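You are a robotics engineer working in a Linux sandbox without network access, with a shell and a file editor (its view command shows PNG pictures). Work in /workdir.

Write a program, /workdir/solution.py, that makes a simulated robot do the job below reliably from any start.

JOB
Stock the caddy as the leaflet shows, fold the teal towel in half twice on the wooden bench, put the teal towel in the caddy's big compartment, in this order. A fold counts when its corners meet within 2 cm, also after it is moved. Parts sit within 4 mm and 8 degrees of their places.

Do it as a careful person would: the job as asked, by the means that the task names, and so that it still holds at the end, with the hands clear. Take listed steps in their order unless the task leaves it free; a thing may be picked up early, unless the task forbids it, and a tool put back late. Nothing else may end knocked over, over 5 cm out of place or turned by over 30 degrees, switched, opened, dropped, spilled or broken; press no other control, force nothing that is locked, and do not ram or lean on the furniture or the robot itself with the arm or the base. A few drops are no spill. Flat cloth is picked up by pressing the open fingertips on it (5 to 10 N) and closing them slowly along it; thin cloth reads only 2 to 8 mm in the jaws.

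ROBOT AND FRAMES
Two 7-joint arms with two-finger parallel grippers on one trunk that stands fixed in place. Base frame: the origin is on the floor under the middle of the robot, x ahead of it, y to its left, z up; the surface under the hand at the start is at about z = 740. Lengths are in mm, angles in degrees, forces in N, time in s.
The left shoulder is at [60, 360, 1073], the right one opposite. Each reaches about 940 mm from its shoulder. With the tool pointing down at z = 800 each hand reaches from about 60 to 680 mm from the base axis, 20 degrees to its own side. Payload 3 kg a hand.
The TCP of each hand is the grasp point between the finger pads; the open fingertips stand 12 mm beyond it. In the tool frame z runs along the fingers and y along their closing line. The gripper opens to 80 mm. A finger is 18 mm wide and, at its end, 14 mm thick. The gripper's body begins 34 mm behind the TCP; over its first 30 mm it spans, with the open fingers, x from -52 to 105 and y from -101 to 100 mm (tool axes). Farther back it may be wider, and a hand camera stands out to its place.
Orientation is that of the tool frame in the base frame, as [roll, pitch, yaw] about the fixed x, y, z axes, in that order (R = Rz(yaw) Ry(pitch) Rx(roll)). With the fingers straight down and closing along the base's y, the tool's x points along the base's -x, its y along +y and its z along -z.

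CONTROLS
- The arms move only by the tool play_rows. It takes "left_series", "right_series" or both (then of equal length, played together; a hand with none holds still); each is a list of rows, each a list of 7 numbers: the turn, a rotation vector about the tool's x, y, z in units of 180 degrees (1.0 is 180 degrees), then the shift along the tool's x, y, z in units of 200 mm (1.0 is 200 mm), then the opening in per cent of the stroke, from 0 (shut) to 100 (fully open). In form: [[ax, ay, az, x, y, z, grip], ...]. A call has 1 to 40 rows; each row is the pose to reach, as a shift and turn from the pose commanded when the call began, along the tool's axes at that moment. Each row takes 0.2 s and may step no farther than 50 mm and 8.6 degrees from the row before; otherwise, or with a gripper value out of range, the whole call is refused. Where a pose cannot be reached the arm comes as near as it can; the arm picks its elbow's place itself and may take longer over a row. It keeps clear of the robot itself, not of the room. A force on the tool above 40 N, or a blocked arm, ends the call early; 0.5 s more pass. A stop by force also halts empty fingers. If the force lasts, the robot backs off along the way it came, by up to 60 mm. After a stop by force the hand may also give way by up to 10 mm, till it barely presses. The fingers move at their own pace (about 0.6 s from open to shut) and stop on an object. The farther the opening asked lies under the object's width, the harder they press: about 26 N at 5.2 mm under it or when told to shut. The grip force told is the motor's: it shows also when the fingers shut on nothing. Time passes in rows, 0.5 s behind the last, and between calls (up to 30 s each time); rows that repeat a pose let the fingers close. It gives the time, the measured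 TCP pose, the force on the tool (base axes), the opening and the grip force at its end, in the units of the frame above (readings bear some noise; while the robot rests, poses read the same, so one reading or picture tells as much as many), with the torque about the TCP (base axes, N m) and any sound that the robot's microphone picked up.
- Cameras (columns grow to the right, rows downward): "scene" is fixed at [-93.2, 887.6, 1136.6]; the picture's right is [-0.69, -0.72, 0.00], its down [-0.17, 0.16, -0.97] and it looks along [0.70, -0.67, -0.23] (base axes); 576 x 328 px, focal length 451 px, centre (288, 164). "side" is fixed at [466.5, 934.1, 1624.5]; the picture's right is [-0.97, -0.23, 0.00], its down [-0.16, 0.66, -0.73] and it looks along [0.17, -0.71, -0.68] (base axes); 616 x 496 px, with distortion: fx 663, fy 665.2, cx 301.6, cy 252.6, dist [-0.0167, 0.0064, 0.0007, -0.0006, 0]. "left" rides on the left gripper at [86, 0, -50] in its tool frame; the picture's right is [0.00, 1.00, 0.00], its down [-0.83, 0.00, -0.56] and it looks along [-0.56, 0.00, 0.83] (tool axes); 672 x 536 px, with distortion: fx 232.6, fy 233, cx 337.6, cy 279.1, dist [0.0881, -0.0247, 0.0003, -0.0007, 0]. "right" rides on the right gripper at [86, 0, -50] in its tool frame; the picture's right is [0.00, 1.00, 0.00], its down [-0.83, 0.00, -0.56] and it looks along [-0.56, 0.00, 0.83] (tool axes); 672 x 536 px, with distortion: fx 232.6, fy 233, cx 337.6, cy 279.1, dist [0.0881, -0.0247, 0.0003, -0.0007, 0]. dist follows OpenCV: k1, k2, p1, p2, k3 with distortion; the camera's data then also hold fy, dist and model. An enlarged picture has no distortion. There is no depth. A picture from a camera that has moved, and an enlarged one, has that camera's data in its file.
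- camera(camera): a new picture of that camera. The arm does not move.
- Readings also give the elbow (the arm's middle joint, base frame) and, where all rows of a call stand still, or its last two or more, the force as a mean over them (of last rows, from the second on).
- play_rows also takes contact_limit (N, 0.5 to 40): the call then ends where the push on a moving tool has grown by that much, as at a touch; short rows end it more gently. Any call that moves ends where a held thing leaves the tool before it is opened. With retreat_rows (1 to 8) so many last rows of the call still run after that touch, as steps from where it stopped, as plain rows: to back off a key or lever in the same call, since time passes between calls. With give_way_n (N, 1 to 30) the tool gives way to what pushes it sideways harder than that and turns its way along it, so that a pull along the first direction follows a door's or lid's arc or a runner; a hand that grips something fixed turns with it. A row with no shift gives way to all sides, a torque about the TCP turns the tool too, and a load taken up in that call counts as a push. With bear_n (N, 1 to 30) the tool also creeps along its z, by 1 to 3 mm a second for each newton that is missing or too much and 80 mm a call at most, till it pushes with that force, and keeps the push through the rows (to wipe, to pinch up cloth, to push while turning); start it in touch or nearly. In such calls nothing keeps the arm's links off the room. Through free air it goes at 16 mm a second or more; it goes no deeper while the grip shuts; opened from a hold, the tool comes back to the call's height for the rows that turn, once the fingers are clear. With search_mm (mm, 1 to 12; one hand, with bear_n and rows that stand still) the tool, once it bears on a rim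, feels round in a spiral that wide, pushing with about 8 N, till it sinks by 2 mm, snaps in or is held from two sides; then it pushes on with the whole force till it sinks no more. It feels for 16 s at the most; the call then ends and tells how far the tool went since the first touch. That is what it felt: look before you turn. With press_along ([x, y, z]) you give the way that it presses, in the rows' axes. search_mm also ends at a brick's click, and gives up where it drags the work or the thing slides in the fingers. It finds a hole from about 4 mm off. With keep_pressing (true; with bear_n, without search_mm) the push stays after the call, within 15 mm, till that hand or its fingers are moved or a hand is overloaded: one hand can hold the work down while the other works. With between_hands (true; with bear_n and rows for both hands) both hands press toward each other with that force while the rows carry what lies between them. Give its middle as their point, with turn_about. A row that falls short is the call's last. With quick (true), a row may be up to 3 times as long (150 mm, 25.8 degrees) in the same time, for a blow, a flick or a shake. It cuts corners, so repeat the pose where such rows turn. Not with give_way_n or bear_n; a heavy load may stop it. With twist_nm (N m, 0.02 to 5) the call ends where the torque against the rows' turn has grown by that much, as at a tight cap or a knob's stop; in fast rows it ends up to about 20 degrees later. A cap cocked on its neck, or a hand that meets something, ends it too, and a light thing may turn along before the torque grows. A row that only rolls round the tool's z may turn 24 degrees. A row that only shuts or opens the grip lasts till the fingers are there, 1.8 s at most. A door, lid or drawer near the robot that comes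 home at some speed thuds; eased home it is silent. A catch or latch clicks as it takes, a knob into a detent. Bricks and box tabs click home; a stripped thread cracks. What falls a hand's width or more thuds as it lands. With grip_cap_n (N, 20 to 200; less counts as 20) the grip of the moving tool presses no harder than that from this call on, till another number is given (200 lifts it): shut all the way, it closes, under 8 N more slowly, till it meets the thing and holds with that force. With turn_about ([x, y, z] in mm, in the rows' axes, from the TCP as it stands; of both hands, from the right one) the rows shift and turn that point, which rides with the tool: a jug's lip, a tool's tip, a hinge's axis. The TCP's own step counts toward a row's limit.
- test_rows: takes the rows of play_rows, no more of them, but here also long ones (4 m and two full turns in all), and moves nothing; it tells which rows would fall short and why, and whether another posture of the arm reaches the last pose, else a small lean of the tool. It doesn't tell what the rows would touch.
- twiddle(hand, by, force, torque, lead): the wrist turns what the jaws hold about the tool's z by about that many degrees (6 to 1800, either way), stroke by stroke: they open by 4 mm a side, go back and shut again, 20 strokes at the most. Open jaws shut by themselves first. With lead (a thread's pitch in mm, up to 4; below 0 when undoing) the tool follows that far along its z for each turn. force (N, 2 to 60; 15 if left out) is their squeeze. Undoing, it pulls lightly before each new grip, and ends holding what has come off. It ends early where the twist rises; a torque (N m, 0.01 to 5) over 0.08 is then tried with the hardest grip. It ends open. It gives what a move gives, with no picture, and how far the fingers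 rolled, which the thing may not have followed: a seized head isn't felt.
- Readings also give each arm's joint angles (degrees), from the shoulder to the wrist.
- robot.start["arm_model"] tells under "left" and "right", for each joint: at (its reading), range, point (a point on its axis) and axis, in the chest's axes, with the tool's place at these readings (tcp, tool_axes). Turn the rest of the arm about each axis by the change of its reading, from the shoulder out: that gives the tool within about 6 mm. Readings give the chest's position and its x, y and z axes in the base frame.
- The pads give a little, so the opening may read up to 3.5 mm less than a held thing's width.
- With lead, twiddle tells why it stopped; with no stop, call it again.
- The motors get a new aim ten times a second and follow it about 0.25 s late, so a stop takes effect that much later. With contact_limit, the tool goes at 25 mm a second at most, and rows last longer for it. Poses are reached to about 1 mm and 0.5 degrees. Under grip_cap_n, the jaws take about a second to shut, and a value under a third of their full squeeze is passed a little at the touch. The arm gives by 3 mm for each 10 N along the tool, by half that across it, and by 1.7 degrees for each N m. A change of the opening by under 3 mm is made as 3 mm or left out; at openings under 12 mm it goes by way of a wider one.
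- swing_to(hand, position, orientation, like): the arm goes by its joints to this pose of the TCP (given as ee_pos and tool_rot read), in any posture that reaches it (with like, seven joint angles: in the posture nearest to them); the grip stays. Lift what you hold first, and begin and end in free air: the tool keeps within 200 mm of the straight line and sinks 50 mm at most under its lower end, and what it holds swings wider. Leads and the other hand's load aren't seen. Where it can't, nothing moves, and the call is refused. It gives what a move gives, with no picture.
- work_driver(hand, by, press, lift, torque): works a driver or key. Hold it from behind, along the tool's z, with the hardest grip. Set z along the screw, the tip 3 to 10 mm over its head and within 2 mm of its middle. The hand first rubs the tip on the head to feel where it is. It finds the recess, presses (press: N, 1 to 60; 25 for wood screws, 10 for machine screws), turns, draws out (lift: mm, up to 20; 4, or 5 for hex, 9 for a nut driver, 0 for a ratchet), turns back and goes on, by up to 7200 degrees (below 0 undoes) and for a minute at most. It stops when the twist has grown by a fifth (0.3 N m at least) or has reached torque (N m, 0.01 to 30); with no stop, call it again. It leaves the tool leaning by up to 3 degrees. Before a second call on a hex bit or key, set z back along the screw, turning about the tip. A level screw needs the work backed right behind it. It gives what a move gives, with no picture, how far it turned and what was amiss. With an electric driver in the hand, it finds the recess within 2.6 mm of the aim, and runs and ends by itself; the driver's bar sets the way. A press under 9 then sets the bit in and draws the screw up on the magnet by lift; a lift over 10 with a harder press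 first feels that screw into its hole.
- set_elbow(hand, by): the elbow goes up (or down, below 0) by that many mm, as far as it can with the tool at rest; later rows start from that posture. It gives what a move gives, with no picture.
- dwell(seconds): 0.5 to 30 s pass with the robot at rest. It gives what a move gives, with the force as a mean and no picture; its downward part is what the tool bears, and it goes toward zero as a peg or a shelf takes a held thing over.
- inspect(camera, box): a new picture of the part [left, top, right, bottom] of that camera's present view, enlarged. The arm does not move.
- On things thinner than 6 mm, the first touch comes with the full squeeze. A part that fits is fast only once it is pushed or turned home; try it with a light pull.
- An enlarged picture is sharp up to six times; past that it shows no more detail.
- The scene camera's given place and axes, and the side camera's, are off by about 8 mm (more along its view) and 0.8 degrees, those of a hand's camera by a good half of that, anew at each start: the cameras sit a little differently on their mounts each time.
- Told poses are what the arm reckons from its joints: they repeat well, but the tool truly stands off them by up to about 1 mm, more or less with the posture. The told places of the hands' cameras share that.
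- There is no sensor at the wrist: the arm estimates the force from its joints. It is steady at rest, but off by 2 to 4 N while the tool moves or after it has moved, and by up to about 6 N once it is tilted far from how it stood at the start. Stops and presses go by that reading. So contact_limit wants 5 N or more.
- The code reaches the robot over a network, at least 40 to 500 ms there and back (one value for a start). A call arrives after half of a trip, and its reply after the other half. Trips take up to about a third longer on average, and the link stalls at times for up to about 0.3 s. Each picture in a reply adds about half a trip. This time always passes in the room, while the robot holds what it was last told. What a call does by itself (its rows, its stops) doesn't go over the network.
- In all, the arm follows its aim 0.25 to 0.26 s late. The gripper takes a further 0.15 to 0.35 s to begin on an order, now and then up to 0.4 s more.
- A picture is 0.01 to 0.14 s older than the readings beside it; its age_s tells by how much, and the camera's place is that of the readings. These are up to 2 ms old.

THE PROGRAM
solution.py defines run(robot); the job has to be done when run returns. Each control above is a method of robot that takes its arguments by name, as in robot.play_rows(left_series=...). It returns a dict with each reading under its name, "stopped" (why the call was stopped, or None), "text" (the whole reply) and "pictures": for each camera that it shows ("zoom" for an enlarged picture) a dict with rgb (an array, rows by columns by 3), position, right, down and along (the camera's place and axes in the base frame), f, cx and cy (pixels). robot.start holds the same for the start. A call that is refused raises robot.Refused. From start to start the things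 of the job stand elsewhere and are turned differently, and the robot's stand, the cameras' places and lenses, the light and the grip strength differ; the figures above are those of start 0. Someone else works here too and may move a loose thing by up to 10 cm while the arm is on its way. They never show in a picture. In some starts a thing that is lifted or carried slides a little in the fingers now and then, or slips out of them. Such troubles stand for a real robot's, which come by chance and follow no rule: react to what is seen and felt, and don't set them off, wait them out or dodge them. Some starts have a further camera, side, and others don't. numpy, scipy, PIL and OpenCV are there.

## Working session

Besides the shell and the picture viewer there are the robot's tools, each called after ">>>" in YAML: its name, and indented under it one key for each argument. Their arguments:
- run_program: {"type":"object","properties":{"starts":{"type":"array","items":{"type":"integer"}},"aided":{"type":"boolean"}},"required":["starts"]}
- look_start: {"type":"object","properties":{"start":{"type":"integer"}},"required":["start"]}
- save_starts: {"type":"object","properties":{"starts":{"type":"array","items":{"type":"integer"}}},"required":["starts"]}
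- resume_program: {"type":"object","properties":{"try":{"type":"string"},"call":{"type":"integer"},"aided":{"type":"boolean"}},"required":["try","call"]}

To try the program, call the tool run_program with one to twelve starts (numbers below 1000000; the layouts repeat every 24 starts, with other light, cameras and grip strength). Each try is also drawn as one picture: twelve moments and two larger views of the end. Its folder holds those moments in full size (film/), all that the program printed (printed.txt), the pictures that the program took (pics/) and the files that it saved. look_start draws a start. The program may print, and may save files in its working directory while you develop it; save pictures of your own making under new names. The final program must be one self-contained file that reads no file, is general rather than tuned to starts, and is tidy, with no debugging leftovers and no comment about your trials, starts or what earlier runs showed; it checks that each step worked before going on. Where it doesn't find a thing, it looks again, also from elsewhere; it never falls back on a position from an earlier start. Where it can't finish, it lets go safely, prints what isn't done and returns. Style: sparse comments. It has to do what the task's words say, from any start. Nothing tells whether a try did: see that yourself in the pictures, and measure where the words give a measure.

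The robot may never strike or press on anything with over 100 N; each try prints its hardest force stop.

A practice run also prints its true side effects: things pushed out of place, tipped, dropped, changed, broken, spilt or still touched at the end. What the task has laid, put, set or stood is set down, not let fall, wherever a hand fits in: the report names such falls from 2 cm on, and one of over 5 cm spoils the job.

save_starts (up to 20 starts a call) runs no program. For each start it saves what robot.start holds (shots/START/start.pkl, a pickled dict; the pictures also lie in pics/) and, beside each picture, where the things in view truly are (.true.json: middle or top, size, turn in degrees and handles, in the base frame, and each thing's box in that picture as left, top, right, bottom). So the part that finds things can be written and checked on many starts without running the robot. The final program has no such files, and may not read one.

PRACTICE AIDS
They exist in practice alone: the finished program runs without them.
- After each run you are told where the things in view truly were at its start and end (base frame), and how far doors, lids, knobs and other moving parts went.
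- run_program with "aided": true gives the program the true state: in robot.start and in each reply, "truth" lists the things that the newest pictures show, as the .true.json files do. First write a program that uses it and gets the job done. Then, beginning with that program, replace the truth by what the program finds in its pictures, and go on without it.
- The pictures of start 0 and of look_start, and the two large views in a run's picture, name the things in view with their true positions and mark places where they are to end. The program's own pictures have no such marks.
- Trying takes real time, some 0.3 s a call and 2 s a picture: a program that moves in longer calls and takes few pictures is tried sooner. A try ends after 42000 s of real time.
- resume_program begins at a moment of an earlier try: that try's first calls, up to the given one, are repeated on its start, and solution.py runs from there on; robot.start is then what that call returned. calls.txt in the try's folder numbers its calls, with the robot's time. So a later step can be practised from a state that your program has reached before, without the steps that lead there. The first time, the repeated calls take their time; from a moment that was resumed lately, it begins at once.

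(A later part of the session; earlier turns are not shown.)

```bash
cd /workdir && cat dev.py nudges.py tprobe.py q20.py
```

```text
# ---------------------------------------------------------------- DEV ONLY
import time as _time
_LOG = open("log.txt", "w")
def _fmt(w):
    if isinstance(w, (np.ndarray, list, tuple)):
        try:
            a = np.array(w, float)
            return str(np.round(a, 1 if np.abs(a).max() < 100 else 0).tolist()).replace(".0,", ",").replace(".0]", "]").replace(" ", "")
        except Exception:
            return str(w)
    return "%.1f" % w if isinstance(w, (float, np.floating)) else str(w)
class Spy:
    me = None; origin = np.zeros(3)
    def __init__(s, robot):
        s._r = robot; s.start = robot.start; s.Refused = robot.Refused; s.n = 0; s.t = robot.start.get("t", 0)
        s.truth = {t["name"]: t for t in robot.start.get("truth", [])}; Spy.me = s
    def __getattr__(s, k):
        f = getattr(s._r, k)
        def call(**kw):
            r = f(**kw); s.n += 1; s.t = r.get("t", s.t)
            if k in ("camera", "inspect"):
                for t in r.get("truth", []):
                    s.truth[t["name"]] = t
                    if t["name"] == "teal towel" and DEV_TOWEL:
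                        note("  TRUTH", kw["camera"], np.array(t["own_corners"]) - Spy.origin, "top", t["top_z"], "open", str(t["lies_open"]))
            return r
        return call
DEV_TOWEL = True
def note(*words):
    s = Spy.me
    print("%3d %5.1f" % (s.n, s.t) if s else "", *map(_fmt, words), file=_LOG, flush=True)

def dump(**kw):
    if not Spy.me.truth: return
    import pickle
    s = Spy.me; t = s.truth.get(kw["held"].colour + " " + kw["held"].kind.name); c = {"brush": 77, "bottle": 61, "jar": 24}[kw["held"].kind.name]; note("  TRUE tilt", t["tilt"], "err prior", (kw["held"].point(c) - t["centre"]) @ kw["now"].R, "fit", (kw["fine"].point(c) - t["centre"]) @ kw["now"].R, np.degrees(np.arccos(kw["fine"].axis[2])))
    out = {k: ([vars(x) for x in v] if isinstance(v, list) else {a: b for a, b in vars(v).items() if a != "kind"} if hasattr(v, "__dict__") else v) for k, v in kw.items()}
    pickle.dump((out, t), open("jaws%03d.pkl" % s.n, "wb"))
import re,sys,numpy as np
for run in sys.argv[1:]:
    L=open(run+'/log.txt').read().splitlines(); out=[]
    def tr(l):
        m=re.search(r'TRUTH \w+ (\[\[.*\]\])',l); return np.array(eval(m.group(1)),float) if m else None
    for i,l in enumerate(L):
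        m=re.search(r'drag \S+ \S+ (\[\[.*\]\]) z (\S+) True',l)
        if not m: continue
        a,b=np.array(eval(m.group(1)))
        if abs(a[2]-b[2])>8 or not any(k in L[i-2] for k in (' towel ',' box ')) or np.linalg.norm((b-a)[:2])>90 or a[2]>150: continue
        c0=tr(L[i-1]); c1=next((tr(x) for x in L[i+1:] if tr(x) is not None),None)
        if c0 is None or c1 is None: continue
        w=(b-a)[:2]; top=(c0[:,2]>738)&(c1[:,2]>738); mv=(c1-c0)[top].mean(0)[:2]@w/np.linalg.norm(w)
        out.append('%s%d>%d@%s'%('t' if ' towel ' in L[i-2] else 'b',np.linalg.norm(w),mv,m.group(2)[2:]))
    print(run[5:],' '.join(out[:11]))
def setup(robot):
    robot = Spy(robot); h = Hands(robot)
    f = sum(robot.camera(camera="scene")["pictures"]["scene"]["position"])
    t = robot.truth["grey caddy"]; b = robot.truth["wooden bench"]["top"]
    room = Room(np.array([b[0] - 410., b[1] - 620.]), Caddy(t["centre"], t["yaw"])); room.stocked = list(KINDS)
    k = min(MOUNTS, key=lambda k: abs(k - f)); note("f", f, k)
    h.mount = {RIGHT: np.array(MOUNTS[k][0], float), LEFT: np.array(MOUNTS[k][1], float)}
    Spy.origin = np.r_[room.corner, 0]
    return h, room
def gaps(h):
    cs = np.array(h.robot.truth["teal towel"]["own_corners"])
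    note("GAPS", sorted(round(dist(cs[i], cs[j])) for i in range(4) for j in range(i)))
def run(robot):
    h, room = setup(robot)
    try:
        fold_and_stow(h, room); check_towel(h, room); gaps(h)
    except (Failed, robot.Refused) as e:
        note("FAILED", e); print("FAILED", e)
```

```bash
cd /workdir && cat src/e_room.py src/f_stock.py
```

```text
# ---------------------------------------------------------------- room for the hand

# middle and half size of the boxes that make up the hand, in the tool's axes
HAND_BOXES = np.array([(0, 0, -73, 25, 101, 37), (-40, 0, -66, 12, 18, 19), (91, 0, -66, 18, 18, 18),
                       (50, 0, -85, 30, 8, 16), (0, 0, -200, 44, 44, 90), (0, 65, -130, 35, 30, 20)], float)
FINGER_BOXES = np.array([(0, 7, 3, 9, 7, 9), (0, 10, -12, 10, 8, 6), (0, 14, -27, 12, 9, 9)], float)
CUBE = np.array([(x, y, z) for x in (-1, 1) for y in (-1, 1) for z in (-1, 1)])
FINGERTIP, AMPLE = 12.0, 14.0


def finger_boxes(opening):
    finger = FINGER_BOXES + (0, opening / 2, 0, 0, 0, 0)
    return np.vstack([finger, finger * (1, -1, 1, 1, 1, 1)])


def clearance(hand, p, R, joint, opening, cloud):
    """How near the hand, and the forearm that ends at `joint`, come to these points or to the bench."""
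    boxes = np.vstack([HAND_BOXES, finger_boxes(opening)])
    beyond = np.abs(((cloud - p) @ R)[:, None] - boxes[:, :3]) - boxes[:, 3:]
    hand_gap = (np.linalg.norm(np.maximum(beyond, 0), axis=2) + np.minimum(beyond.max(2), 0)).min()
    bench_gap = (p[2] + HAND_BOXES[:, :3] @ R[2] - HAND_BOXES[:, 3:] @ np.abs(R[2])).min() - FLOOR_Z - 3
    arm = unit(SHOULDER[hand] - joint)
    nearest = joint + np.outer(np.clip((cloud - joint) @ arm, 0, 400), arm)
    return min(hand_gap, bench_gap, np.linalg.norm(cloud - nearest, axis=1).min() - 65, joint[2] - 65 - FLOOR_Z)


def backing(R):
    """A hand that comes from the side backs off before it rises."""
    return -32 * R[:, 2] * (R[2, 2] > -0.55)


def merit(hand, p, R, opening, cloud):
    """The lesser of room and ease, up to what is ample; below 0 where the pose won't do."""
    ease, joint = posture(hand, p, R)
    if ease < -3:
        return -99.0
    shifts = [share * backing(R) for share in (0, 0.5, 1)] if backing(R).any() else [0]
    return min(ease, AMPLE - 2, *[clearance(hand, p + s, R, joint + s, opening, cloud) for s in shifts]) + ease / 7


def poses_at(hand, part, tilt, cloud, grip, raised, least):
    """The hand's poses, tilted so much from a part's axis, that hold it as `grip` tells (in the tool's axes).

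    They come with their merits, the best first, and are raised where the fingertips need the room."""
    point, opening = part.point(grip.kind.held_at), grip.kind.opening
    near = cloud[np.linalg.norm(cloud - point, axis=1) < np.where(cloud[:, 2] > 800, 450, 240)]
    near = near if len(near) else cloud
    if part.upright:
        frame = about("z", bearing(hand, point))
    else:
        frame = about("z", heading(part.axis)) @ about("y", np.degrees(np.arccos(part.axis[2])))
    floor, rated = np.clip(part.lowest(), BENCH_Z, FLOOR_Z) + 1, []
    for spin in range(0, 360, 9):
        R = frame @ tool(spin, tilt)
        p = point - R @ grip.point(grip.kind.held_at)
        lift = max(raised, floor - p[2] + np.abs(R[2]) @ (9, opening / 2 + 12, FINGERTIP))
        p = p + lift * UP
        if R[2, 2] < -0.35 and abs(R[2, 1]) < 0.4 and lift < 10.5 and slack(hand, p, R) > -15:
            score = merit(hand, p, R, opening, near)
            twist = (yaw_and_tilt(hand, p, R)[0] - bearing(hand, p) + (45 if hand == LEFT else -45)) / 100
            if score > least:
                rated.append((score - twist ** 4 * (1 if R[2, 2] < -0.9 else 0.3) - 25 * abs(R[2, 1]) * (not part.upright), To(p, R)))
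    return sorted(rated, key=lambda r: -r[0])


class Room:
    """What is known to stand on the bench."""

    def __init__(self, corner, caddy):
        self.corner, self.caddy, self.parts = corner, caddy, {}
        self.leaflet = np.array([at(caddy.xy + (205 + 0.58 * z, y), BENCH_Z + z)
                                 for z in range(0, 270, 24) for y in range(-216, 217, 24)])
        self.plan = Plan(corner + 5, (caddy.xy[0] + 260, corner[1] + 1235), 3.0)
        self.stocked = []

    def seated(self, colour):
        return Part(colour, at(self.caddy.socket(colour), FLOOR_Z))

    def is_seated(self, part):
        return part.upright and dist(part.foot, self.seated(part.colour).foot) < 6

    def cloud(self, without=None):
        sockets = [arc(self.caddy.socket(c), SOCKETS[c][4])[::3] for c in SOCKETS]
        parts = [self.seated(c) if c in self.stocked else self.parts[c] for c in {*self.parts, *self.stocked} - {without}]
        return np.vstack([self.leaflet, *self.caddy.walls(), *sockets, *[part.cloud() for part in parts]])


# ---------------------------------------------------------------- stocking

LEAFLET_STEPS = (("red", "yellow", "green"), ("blue", "orange"), ("purple", "pink"))
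OVER_ALL_Z = 912.0
OTHER = {LEFT: RIGHT, RIGHT: LEFT}


def tilts_for(part, goal):
    if not goal.upright:
        return 62, 90, -90, 110, -110, 130, -130
    if part.kind == BRUSH:
        return (62,)
    return (0, 15, -15, 30, -30, 42, -42, 52, -52) + (62, -62) * (not part.upright)


def in_tool(part, tilt):
    """A part as it lies in the jaws, where this tilt of the hand stands it upright."""
    axis = tool(0, tilt)[2]
    return Part(part.colour, -part.kind.held_at * axis, axis, part.kind)


def carrying_height(part):
    return OVER_ALL_Z + KINDS[part.colour].held_at


def placings(hand, room, grip, goal):
    """Poses from which to let go of a part (`grip`, in the tool's axes) at its goal, the best first."""
    cloud, tilt, found = room.cloud(goal.colour), np.degrees(np.arctan2(-grip.axis[0], -grip.axis[2])), []
    for early in (0, 5, 10):
        poses = poses_at(hand, goal, tilt, cloud, grip, early, -2)
        found += [(score - early / 4 - abs(tilt) / 40, pose) for score, pose in poses]
        if poses and poses[0][0] > AMPLE - 4:
            break
    return sorted(found, key=lambda f: -f[0])


def graspings(hand, room, part, tilt):
    raised = 3.5 * (part.kind == BRUSH or part.kind == BOTTLE and part.upright)
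    return poses_at(hand, part, tilt, room.cloud(part.colour), in_tool(part, tilt), raised, -5)


def stocking_order(caddy):
    """The leaflet's steps; within a step, the farthest socket first."""
    return [c for step in LEAFLET_STEPS for c in sorted(step, key=lambda c: -dist(caddy.socket(c), SHOULDER[LEFT]))]


def outlook(room, caddy):
    """The merit of the hardest placing if the caddy stood there."""
    trial, worst = Room(room.corner, room.caddy), AMPLE
    trial.caddy, trial.parts, trial.stocked = caddy, room.parts, list(room.stocked)
    for colour in (c for c in stocking_order(caddy) if c not in room.stocked):
        best, goal = -9.0, trial.seated(colour)
        hands = (LEFT,) if KINDS[colour] == BRUSH else (LEFT, RIGHT)
        for hand, tilt in [(h, t) for h in hands for t in tilts_for(room.parts[colour], goal)]:
            if best < min(worst, 6):
                best = max([best] + [score for score, _ in placings(hand, trial, in_tool(goal, tilt), goal)[:1]])
        worst = min(worst, best)
        trial.stocked.append(colour)
    return worst


def leeway(pose):
    return [To(pose.p - 8 * UP), To(pose.p + backing(pose.R)), To(pose.p + 60 * UP)]


def transfer(hands, room, hand, part, goal, failed=(), to_beat=-99):
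    """The merit and the grasp of the best way to a goal that the arm can go, or None."""
    options = []
    for tilt in tilts_for(part, goal):
        grasps = [(g, 6 * sum(h == hand and turn_between(w.R, grasp.R) < 28 and dist(w.p, grasp.p) < 22 for h, w in failed), grasp)
                  for g, grasp in graspings(hand, room, part, tilt)]
        grasps.sort(key=lambda g: g[1] - g[0])
        places = placings(hand, room, in_tool(part, tilt), goal) if grasps else []
        options += [(min(g + 2, p, 10) + (g + p) / 20 - abs(tilt) / 15 - doubt, min(g + 2, p) - doubt, grasp, place)
                    for g, doubt, grasp in grasps[:6:2] for p, place in places[:14] if min(g + 2, p) - doubt > to_beat]
    if options:
        make_way(hands, hand)
    height, refused = carrying_height(part), []
    for _, score, grasp, place in sorted(options, key=lambda o: -o[0]):
        if len(refused) > 25:
            break
        if grasp in refused or place in refused:
            continue
        there = route(hand, hands.now(hand), grasp, height)
        if not hands.can(hand, there):
            refused.append(grasp)
        elif not hands.can(hand, there + route(hand, grasp, place, height) + leeway(place)):
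            refused.append(place)
        else:
            note("transfer", hand, part.colour, score, "refused", len(refused), "grasp", grasp.p, yaw_and_tilt(hand, grasp.p, grasp.R), grasp.R[2, 1] * 57, "place", place.p, yaw_and_tilt(hand, place.p, place.R))
            return score, grasp
    return None


def make_way(hands, hand):
    other = OTHER[hand]
    if dist(hands.p(other), PARKED[other].p) > 30:
        hands.travel(other, PARKED[other], 1020)


def find_caddy(hands, hand, near):
    for far, turn, tilt in ((330, 0, -15), (400, 30, 0), (400, -30, 0)):
        hands.travel(hand, viewpoint(hand, at(near, WALL_Z), far, turn, tilt, 1020), 1020)
        view = hands.look(hand)
        caddy = spot_caddy(view)
        if caddy is not None:
            caddy, clarity = caddy.fitted(view)
            if clarity > 1.5:
                return caddy
    raise Failed("the caddy is not to be seen")


def find_parts(hands, room, wanted):
    """Looks over the bench for these parts, and notes all loose ones on the way; returns those not found."""
    make_way(hands, LEFT)
    missing = set(wanted)
    for offset, turn in (((70, 310), 0), ((90, 420), -30), ((40, 250), 40), ((0, 20), 0), ((-90, 170), -40), ((0, -230), 0)):
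        hands.travel(LEFT, viewpoint(LEFT, at(room.caddy.xy + offset, 760), 350, turn, -15, 1000), 1000)
        hands.set_grip(LEFT, OPEN)
        view = hands.look(LEFT)
        for colour in set(KINDS) - set(room.stocked):
            score, part = spot_part(view, colour, room.caddy, room.plan)
            if score > (3.1 if KINDS[colour] == BRUSH else 2.5):
                room.parts[colour] = part
                missing.discard(colour)
        if not missing:
            break
    return missing


def look_round(hands, place):
    """Views of a place from four sides."""
    hand = min(SHOULDER, key=lambda h: dist(SHOULDER[h][:2], place) - 60 * (h == LEFT))
    make_way(hands, hand)
    views = []
    for turn, tilt in ((60, -10), (0, -15), (-60, -10), (-180, -25)):
        pose = viewpoint(hand, at(place, 760), 300, turn * (1 if hand == LEFT else -1), tilt, 975)
        if posture(hand, pose.p, pose.R)[0] > 0:
            hands.travel(hand, To(pose.p, pose.R, OPEN), 975)
            views.append(hands.look(hand))
    return views


def search(hands, room, colour, near):
    """Finds a part however it lies: near a place, else in its socket or elsewhere on the bench."""
    areas = ((0, 0), (60, 300), (-130, 150), (-60, -250), (40, 540))
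    for place in [near[:2]] + [room.caddy.xy + offset for offset in areas]:
        for _ in range(2):
            place = np.minimum(place, (900, 700))
            score, part = locate(look_round(hands, place), colour, room.caddy, place)
            note("located", colour, "from", place, "at", part.foot, part.axis * 10, score * 10)
            if score > 2.25 and dist(part.point(50)[:2], place) < 110:
                return part
            if score < 2.05:
                break
            place = part.point(50)[:2]
    raise Failed(f"the {colour} {KINDS[colour].name} is not to be found")


def pick(hands, hand, part, grasp):
    """Closes the fingers on a part; returns it as held, or None."""
    kind = part.kind
    hands.travel(hand, To(grasp.p + 80 * UP, grasp.R, kind.opening), carrying_height(part))
    view = hands.look(hand)
    seen, clarity = part.settled(view, 2.0)
    note("before grasp", seen.foot, seen.foot - part.foot, "clarity", clarity * 10, "like", seen.likeness(view) * 10)
    if clarity < 1.35 or seen.likeness(view) < (0.25 if clarity > 1.7 else 0.4):
        return None
    p = grasp.p + seen.point(kind.held_at) - part.point(kind.held_at)
    R = grasp.R if part.upright else about("z", heading(seen.axis) - heading(part.axis)) @ grasp.R
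    up = unit(UP - R[:, 1] * R[2, 1])
    hands.go(hand, To(p + 32 * up, R), step=25)
    centring = [To(p + 6 * up), *[To(grip=kind.width + 1)] * 3] * (kind == BRUSH)
    hands.go(hand, *centring, To(p), step=10, contact_limit=8)
    if hands.p(hand)[2] < p[2] + 9 and -3 < hands.set_grip(hand, 0) - kind.width < 1.4:
        note("holds", hands.width(hand), hands.p(hand) - p)
        return Held(seen, hands.look(hand), hands.now(hand), hands.width(hand))
    note("MISSED", hands.width(hand), hands.p(hand) - p)
    let_go(hands, hand, kind)
    return None


def let_go(hands, hand, kind):
    hands.set_grip(hand, kind.opening)
    now = hands.now(hand)
    hands.go(hand, To(now.p + backing(now.R) * (now.R[2, 0] < 0)), step=12)
    hands.go(hand, To(hands.p(hand) + 70 * UP), step=20)


def holding(hands, hand, kind):
    return hands.width(hand) > min(kind.width, 16) - 5


def hover(hands, room, hand, part, goal, height, shunned=()):
    """Brings the held part to a height over its goal; returns how early it is to be let go, or None."""
    now = hands.now(hand)
    near = dist(part.foot[:2], goal.foot[:2]) < 45 and part.axis @ goal.axis > 0.85 and part.foot[2] > goal.foot[2] + height - 12
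    options = [(score - near * turn_between(now.R, pose.R) / 9, pose)
               for score, pose in placings(hand, room, part.carried(now, TOOL), goal)
               if all(turn_between(pose.R, R) > 12 for R in shunned)]
    for _, place in sorted(options, key=lambda o: -o[0])[:12]:
        lowered = part.carried(now, place).foot[2] - goal.foot[2]
        end = To(place.p + (height - lowered) * UP, place.R)
        short = near and turn_between(now.R, place.R) < 25
        path = [end] if short else route(hand, now, end, carrying_height(part))
        if hands.can(hand, path + leeway(place)):
            note("hover", yaw_and_tilt(hand, place.p, place.R), "early", lowered, "merit", _)
            return None if hands.go(hand, *path, step=15 if short else 36) else lowered
    return None


def lower(hands, hand, part, mouth, depth):
    """Lowers the held part's foot through a mouth; returns how deep it got and whether it met anything."""
    p = hands.p(hand) + mouth - part.foot
    hands.go(hand, To(p + 10 * UP), step=10)
    met = hands.go(hand, To(p - depth * UP), step=5, contact_limit=7)
    note("sunk", p[2] - hands.p(hand)[2], "of", depth, hands.read[hand + "_ft_force"], hands.read[hand + "_joint angles"])
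    return p[2] - hands.p(hand)[2], met


def put_in(hands, room, hand, held):
    """Lowers the held part into its socket; tells whether it is in."""
    colour, kind = held.part.colour, held.part.kind
    depth = SOCKETS[colour][2] - FLOOR_Z
    part, early, shunned, nudges = held.part.carried(TOOL, hands.now(hand)), None, [], [0, 0, 3, -3]
    for _ in range(8):
        if early is None:
            early = hover(hands, room, hand, part, room.seated(colour), depth + 28, shunned)
        if early is None or not nudges or not holding(hands, hand, kind):
            return False
        view, now = hands.look(hand), hands.now(hand)
        part = held.follow(view)
        caddy = room.caddy.fitted(view)[0]
        mouth, sure = caddy.aim(view, colour, room.stocked)
        note("caddy", caddy.xy - room.caddy.xy, caddy.yaw - room.caddy.yaw, "aim", mouth - caddy.socket(colour), sure * 10, "miss", mouth - part.foot)
        if sure < 1.6:
            room.caddy, early = find_caddy(hands, hand, room.caddy.xy), None
            part = part.carried(now, hands.now(hand))
            continue
        room.caddy = caddy
        if part.axis[2] < np.cos(np.radians(3)):
            early = hover(hands, room, hand, part, room.seated(colour), depth + 28, shunned)
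            part = part.carried(now, hands.now(hand))
            if early is None:
                return False
        mouth = at(mouth + nudges.pop(0) * np.cross(hands.R(hand)[:, 1], UP), FLOOR_Z + depth)
        sunk, met = lower(hands, hand, part, mouth, depth - early - 1)
        if sunk > max(depth - 19, 5.5) and holding(hands, hand, kind):
            part = held.follow(hands.look(hand), sunk)
            note("verify", part.point(sunk) - mouth)
            if dist(part.point(sunk)[:2], mouth[:2]) < 9:
                return True
        now = hands.now(hand)
        part = held.part.carried(TOOL, now)
        hands.go(hand, To(now.p + (sunk + 28) * UP), step=10)
        if not met and sunk < depth - early - 4:
            shunned.append(now.R)
            part, early = part.carried(now, hands.now(hand)), None
    return False


def put_down(hands, room, hand, held, goal):
    """Stands or lays the held part on a level place; tells whether it got there."""
    part = held.part.carried(TOOL, hands.now(hand))
    for height in (45, 35):
        if hover(hands, room, hand, part, goal, height) is None or not holding(hands, hand, part.kind):
            return False
        now = hands.now(hand)
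        part = held.follow(hands.look(hand))
        if part.axis @ goal.axis > np.cos(np.radians(4)):
            break
    lower(hands, hand, part.carried(now, hands.now(hand)), goal.foot, 4)
    return True


def in_place(hands, hand, room, colour):
    """Whether a part is seen to stand in its socket, from one of several sides."""
    for turn, tilt in ((0, -15), (60, -10), (-60, -10)):
        hands.travel(hand, viewpoint(hand, room.caddy.socket(colour), 270, turn, tilt), OVER_ALL_Z + 60)
        view = hands.look(hand)
        room.caddy = room.caddy.fitted(view)[0]
        seated = room.seated(colour)
        seen, clarity = seated.settled(view, 1.0)
        note("in place?", colour, seen.foot - seated.foot, clarity * 10, seen.likeness(view) * 10)
        if seen.likeness(view) > 0.25 and dist(seen.foot, seated.foot) < (9 if seen.kind == BRUSH else 4):
            return True
    return False


def stops_for(room, part):
    """Ways for a part to wait in the big compartment till it is taken anew: standing, or else lying."""
    spots = [room.caddy.point(u, v, FLOOR_Z) for u in (-80, -35, 10) for v in (-75, -28, 15)]
    if part.kind != BRUSH:
        yield Part(part.colour, min(spots, key=lambda p: max(dist(p, shoulder) for shoulder in SHOULDER.values())))
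    if not part.upright:
        middle = at(room.caddy.compartment(), FLOOR_Z + max(radius for _, radius in part.kind.profile))
        for angle in (0, 45, -45, 90, -90, 180, 135, -135):
            axis = at(toward(angle), 0)
            yield Part(part.colour, middle - part.kind.sides[-1][2] / 2 * axis, axis)


def choose_move(hands, room, part, failed):
    """The next move as (the part with its hold, hand, grasp, a stop on the way or None for the socket); the hand is None if there is none."""
    goal, best, to_beat = room.seated(part.colour), (part, None, None, None), -9
    for hand in SHOULDER:
        direct = transfer(hands, room, hand, part, goal, failed, to_beat)
        if direct is not None:
            best, to_beat = (part, hand, direct[1], None), direct[0] + 2
        if to_beat >= (4 if part.upright else 0):
            return best
    demands = [least for least in (4, 0, -4) if least > to_beat + 1] + [to_beat]
    for least, held, stop, hand in product(demands, part.holds(), stops_for(room, part), SHOULDER):
        relay = transfer(hands, room, hand, held, stop, failed, least)
        if relay is not None and any(transfer(hands, room, h, stop, goal, (), max(to_beat, 0)) for h in (OTHER[hand], hand)):
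            return held, hand, relay[1], stop
    return best


def put_back(hands, hand, part, grasp):
    kind = part.kind
    if not hands.go(hand, *route(hand, hands.now(hand), To(grasp.p + 25 * UP, grasp.R), carrying_height(part)), step=30):
        hands.go(hand, To(grasp.p + 4 * UP * (kind == BRUSH)), step=5, contact_limit=6)
        let_go(hands, hand, kind)
    elif holding(hands, hand, kind):
        raise Failed(f"the {kind.name} can't be put back")


def carry(hands, room, part, hand, grasp, stop):
    """Takes a part to a stop or to its socket; tells whether it got there."""
    make_way(hands, hand)
    held = pick(hands, hand, part, grasp)
    if held is None:
        return False
    grasp = hands.now(hand)
    if put_in(hands, room, hand, held) if stop is None else put_down(hands, room, hand, held, stop):
        let_go(hands, hand, part.kind)
        return stop is not None or in_place(hands, hand, room, part.colour)
    if holding(hands, hand, part.kind):
        put_back(hands, hand, part, grasp)
    return False


def seat(hands, room, colour):
    """Moves a part till it stands in its socket; after a mishap it is sought afresh."""
    failed, blocked = [], 0
    for _ in range(8):
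        planned = room.caddy
        part, hand, grasp, stop = choose_move(hands, room, room.parts[colour], failed)
        blocked += hand is None
        if blocked > 2:
            break
        if hand is not None and carry(hands, room, part, hand, grasp, stop):
            if stop is None or stop.upright:
                room.parts[colour] = stop or room.seated(colour)
            else:
                room.parts[colour] = search(hands, room, colour, stop.point(50))
        else:
            near = part.foot if hand is None else hands.p(hand)
            for arm in SHOULDER if hand is None else ():
                hands.park(arm)
            make_way(hands, LEFT)
            room.caddy = find_caddy(hands, LEFT, room.caddy.xy)
            find_parts(hands, room, [])
            room.parts[colour] = search(hands, room, colour, near)
            if dist(planned.xy, room.caddy.xy) > 25:
                draw_caddy_near(hands, room)
            if hand is not None and dist(room.parts[colour].foot, part.foot) < 15:
                failed.append((hand, grasp))
        if room.is_seated(room.parts[colour]):
            room.stocked.append(colour)
            return note("STOCKED", colour)
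    raise Failed(f"the {colour} {KINDS[colour].name} is not in its socket")


def draw_caddy_near(hands, room):
    """Pulls the caddy a little toward the robot by its wall, where its far sockets are out of reach."""
    caddy = room.caddy
    outlooks = {pull: outlook(room, Caddy(caddy.xy - (pull, 0), caddy.yaw)) for pull in (0, 20, 36)}
    pull = min(p for p, score in outlooks.items() if score > min(max(outlooks.values()) - 1, 3))
    note("outlooks", list(outlooks.values()), "pull", pull)
    if not pull:
        return
    holds = [(caddy.point(-143.7, v, 766), 90) for v in (-80, -28, 25)] + [(caddy.point(u, -133.6, 766), 0) for u in (-90, -35, 20)]
    holds += [(caddy.point(73.6, -28, 766), 90)]
    poses = [To(p, tool(caddy.yaw + way + flip, tilt), 18) for p, way in holds for flip in (0, 180) for tilt in (0, 15, -15, -30, -42)]
    cloud = room.cloud()
    for pose in sorted(poses, key=lambda w: -merit(LEFT, w.p, w.R, 18, cloud) - 2 * -w.R[2, 2])[:8]:
        end = To(pose.p - (pull, 0, 0))
        if merit(LEFT, pose.p, pose.R, 18, cloud) > 0 and hands.can(LEFT, route(LEFT, hands.now(LEFT), pose, CLEAR_Z) + [end]):
            hands.travel(LEFT, To(pose.p + 60 * UP, pose.R, 18))
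            seen, clarity = caddy.fitted(hands.look(LEFT))
            if clarity > 1.5 and dist(seen.xy, caddy.xy) < 4 and not hands.go(LEFT, pose, step=10, contact_limit=8):
                hands.set_grip(LEFT, 0)
                hands.go(LEFT, end, To(), step=6)
                hands.set_grip(LEFT, 18)
            hands.go(LEFT, To(hands.p(LEFT) + 60 * UP), step=15)
            break
    room.caddy = find_caddy(hands, LEFT, caddy.xy)


def stock_caddy(hands, room):
    for colour in find_parts(hands, room, KINDS):
        room.parts[colour] = search(hands, room, colour, room.caddy.xy + (60, 300))
    draw_caddy_near(hands, room)
    for colour in stocking_order(room.caddy):
        seat(hands, room, colour)


def find_bench(hands):
    for p, tilt in (((560, -380, 1080), -10), ((600, -460, 1060), -20), ((500, -430, 1100), 0)):
        hands.travel(RIGHT, To(p, tool(0, tilt)), 1020)
        view = hands.look(RIGHT)
        for warmth in (0.08, 0.14, 0.04):
            corner = bench_corner(view, warmth)
            if corner is not None:
                return corner
    raise Failed("the bench's corner is not to be seen")


def get_bearings(hands):
    """Finds the bench and the caddy, and trues both hand cameras on the caddy's sockets."""
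    hands.move({RIGHT: [To((560, -380, 1080), tool(0, -10), OPEN)], LEFT: [To((600, 170, 1090), tool(0), OPEN)]})
    caddy = spot_caddy(hands.look(LEFT)) or find_caddy(hands, LEFT, (740, 50))
    for hand in (RIGHT, LEFT):
        make_way(hands, hand)
        for _ in range(3):
            views = []
            for turn, tilt, far in ((-55, -10, 280), (0, -15, 260), (55, -10, 280), (0, 15, 400)):
                hands.travel(hand, viewpoint(hand, caddy.point(15, 25, WALL_Z), far, turn, tilt))
                views.append(hands.look(hand))
            hands.mount[hand], seen, miss = find_mount(views, caddy)
            note("mount", hands.mount[hand], miss * 100)
            if miss < 0.6:
                caddy = seen
                break
            hands.mount[hand] = np.zeros(6)
            caddy = find_caddy(hands, hand, caddy.xy)
        else:
            raise Failed("the caddy's sockets are not clearly seen")
    make_way(hands, RIGHT)
    return Room(find_bench(hands), caddy)
```

```bash
cd /workdir && ls runs | tail -15; ls runs/066_start141 | head; grep -v " test " runs/066_start141/log.txt | grep -A40 "STOCKING DONE" | cut -c1-200 | head -60; python3 nudges.py runs/066_*
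```

```text
063_start101
064_start116
065_start116
066_start121
066_start122
066_start124
066_start126
066_start127
066_start128
066_start129
066_start130
066_start132
066_start134
066_start137
066_start141
calls.txt
film
film.png
jaws048.pkl
jaws051.pkl
jaws067.pkl
jaws070.pkl
jaws086.pkl
jaws089.pkl
jaws110.pkl
197 397.4 STOCKING DONE
200 406.1   TRUTH right [[205,205,741],[266,111,741],[202,113,788],[81,255,741]] top 796.0 open 0.31
200 406.1 towel [158,255] -15.3 area 31.3 filled 31.4 creases 147 [-54.8,23.1] False
200 406.1 hold 35.3 356 50
205 414.0   TRUTH right [[205,205,741],[266,111,741],[193,100,783],[78,256,741]] top 804.0 open 0.33
205 414.0 drag 9.4 [-54.6,0] [[114,210,-55],[205,305,-90]] z 754.2 True
209 428.0   TRUTH right [[322,123,741],[286,70,741],[53,157,741],[206,361,741]] top 780.0 open 0.65
209 428.0 towel [258,190] -35.5 area 63.4 filled 63.3 creases 127 [-224,-52] False
209 428.0 hold 7.0 354 66
214 434.9   TRUTH right [[322,123,741],[286,70,741],[53,157,741],[206,361,741]] top 780.0 open 0.65
214 434.9 drag 9.9 [7.3,0] [[112,165,7],[205,305,-90]] z 754.2 True
219 453.5   TRUTH right [[247,-34,704],[173,112,764],[191,365,741],[421,182,741]] top 764.0 open 0.87
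219 453.5 towel [218,157] -38.1 area 83.1 filled 84.2 creases 18 [-193,-10] False
219 453.5 hold -11.7 354 66
224 461.0   TRUTH right [[247,-34,704],[173,112,764],[191,365,741],[421,182,741]] top 764.0 open 0.87
224 461.0 drag 6.9 [7.9,24] [[364,175,-172],[295,180,-180]] z 755.2 True
228 473.8   TRUTH right [[141,-22,741],[-1,180,684],[140,384,741],[348,181,741]] top 745.0 open 0.96
228 473.8 towel [141,179] -44.2 area 93.0 filled 98.7 creases 1 [-138,68] False
233 482.3   TRUTH right [[141,-22,741],[-1,180,684],[140,384,741],[348,181,741]] top 745.0 open 0.96
233 482.3 drag 9.5 [-44.2,0] [[213,109,136],[264,180,180]] z 754.3 True
237 493.9   TRUTH right [[278,19,741],[-9,70,741],[35,350,741],[321,309,741]] top 751.0 open 0.99
237 493.9 towel [161,183] -8.6 area 97.0 filled 96.2 creases 0 [-37.5,6.7] True
242 500.7   TRUTH right [[278,19,741],[-9,70,741],[35,350,741],[321,309,741]] top 751.0 open 0.99
242 500.7 drag 9.9 [-8.6,0] [[261,168,171],[264,180,180]] z 754.0 True
246 512.1   TRUTH right [[333,36,741],[38,33,741],[26,320,741],[313,331,741]] top 750.0 open 1.0
246 512.1 towel [181,178] 2.2 area 97.5 filled 98.3 creases 3 [-28.4,-39.6] True
251 518.4   TRUTH right [[333,36,741],[38,33,741],[26,320,741],[313,331,741]] top 750.0 open 1.0
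251 518.4 drag 10.0 [0,0] [[131,176,0],[75,176,-2]] z 753.9 True
255 525.0   TRUTH right [[309,38,741],[16,29,741],[3,323,741],[292,328,741]] top 747.0 open 1.0
255 525.0 towel [157,180] 2.0 area 98.4 filled 99.3 creases 0 [-4.2,-14.4] True
260 532.2   TRUTH right [[309,38,741],[16,29,741],[3,323,741],[292,328,741]] top 747.0 open 1.0
260 532.2 drag 10.0 [-0,0] [[107,179,0],[75,179,-2]] z 754.0 True
264 537.8   TRUTH right [[305,41,741],[15,28,741],[-8,320,741],[284,331,741]] top 748.0 open 0.99
264 537.8 towel [151,181] 3.2 area 98.4 filled 99.2 creases 1 [4.6,-11.7] True
269 544.5   TRUTH right [[305,41,741],[15,28,741],[-8,320,741],[284,331,741]] top 748.0 open 0.99
269 544.5 drag 10.0 [0,0] [[101,178,0],[75,178,-3]] z 754.2 True
273 550.2   TRUTH right [[305,41,741],[15,28,741],[-8,320,741],[284,331,741]] top 747.0 open 0.99
273 550.2 towel [151,181] 3.2 area 98.4 filled 99.2 creases 1 [4.7,-11.7] True
278 557.0   TRUTH right [[305,41,741],[15,28,741],[-8,320,741],[284,331,741]] top 747.0 open 0.99
278 557.0 drag 10.0 [0,0] [[101,178,0],[75,178,-3]] z 755.2 True
282 563.3   TRUTH right [[305,41,741],[15,28,741],[-8,320,741],[284,331,741]] top 747.0 open 0.99
--
    DEV_TOWEL = True; Spy.origin = np.r_[room.corner, 0]; note("STOCKING DONE"); _fs(h, room)
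                                                                                 ~~~^^^^^^^^^
  File "solution.py", line 2060, in fold_and_stow
    raise Failed("the towel does not fold neatly")
<run_path>.Failed: the towel does not fold neatly

605 1002.0 GAPS [289,291,293,294,408,417]
066_start121 t27>9@2.8 t13>9@2.0 b75>70@3.9 b29>32@4.9
066_start122 t13>6@2.7 t5>3@1.8 b67>59@3.7 b7>2@4.3 b25>25@5.3
066_start124 t36>16@3.2 t18>16@1.6 b56>54@2.1
066_start126 t26>20@1.6 b58>57@1.9 b26>27@4.0
066_start127 t25>22@1.2 b62>61@2.0 b24>22@4.2
066_start128 t31>26@1.3 b51>51@2.1
066_start129 
066_start130 t34>29@1.6 b55>54@2.0
066_start132 t20>16@1.7 b56>55@2.4 b25>25@4.8
066_start134 t28>5@2.6 t17>0@3.3 t16>5@2.7 t12>5@1.8 t54>36@3.3 t17>3@2.5 t13>4@2.1 t10>0@3.0 t10>0@3.2 t10>0@3.7 t10>0@4.0
066_start137 t26>19@1.9
066_start141 t56>22@3.9 t32>6@4.0 t26>0@4.2 t26>0@5.2 t26>0@5.4 t26>6@3.9 t17>0@4.7 t17>0@5.4 t17>0@4.9 t17>0@4.8 t17>0@3.2
```

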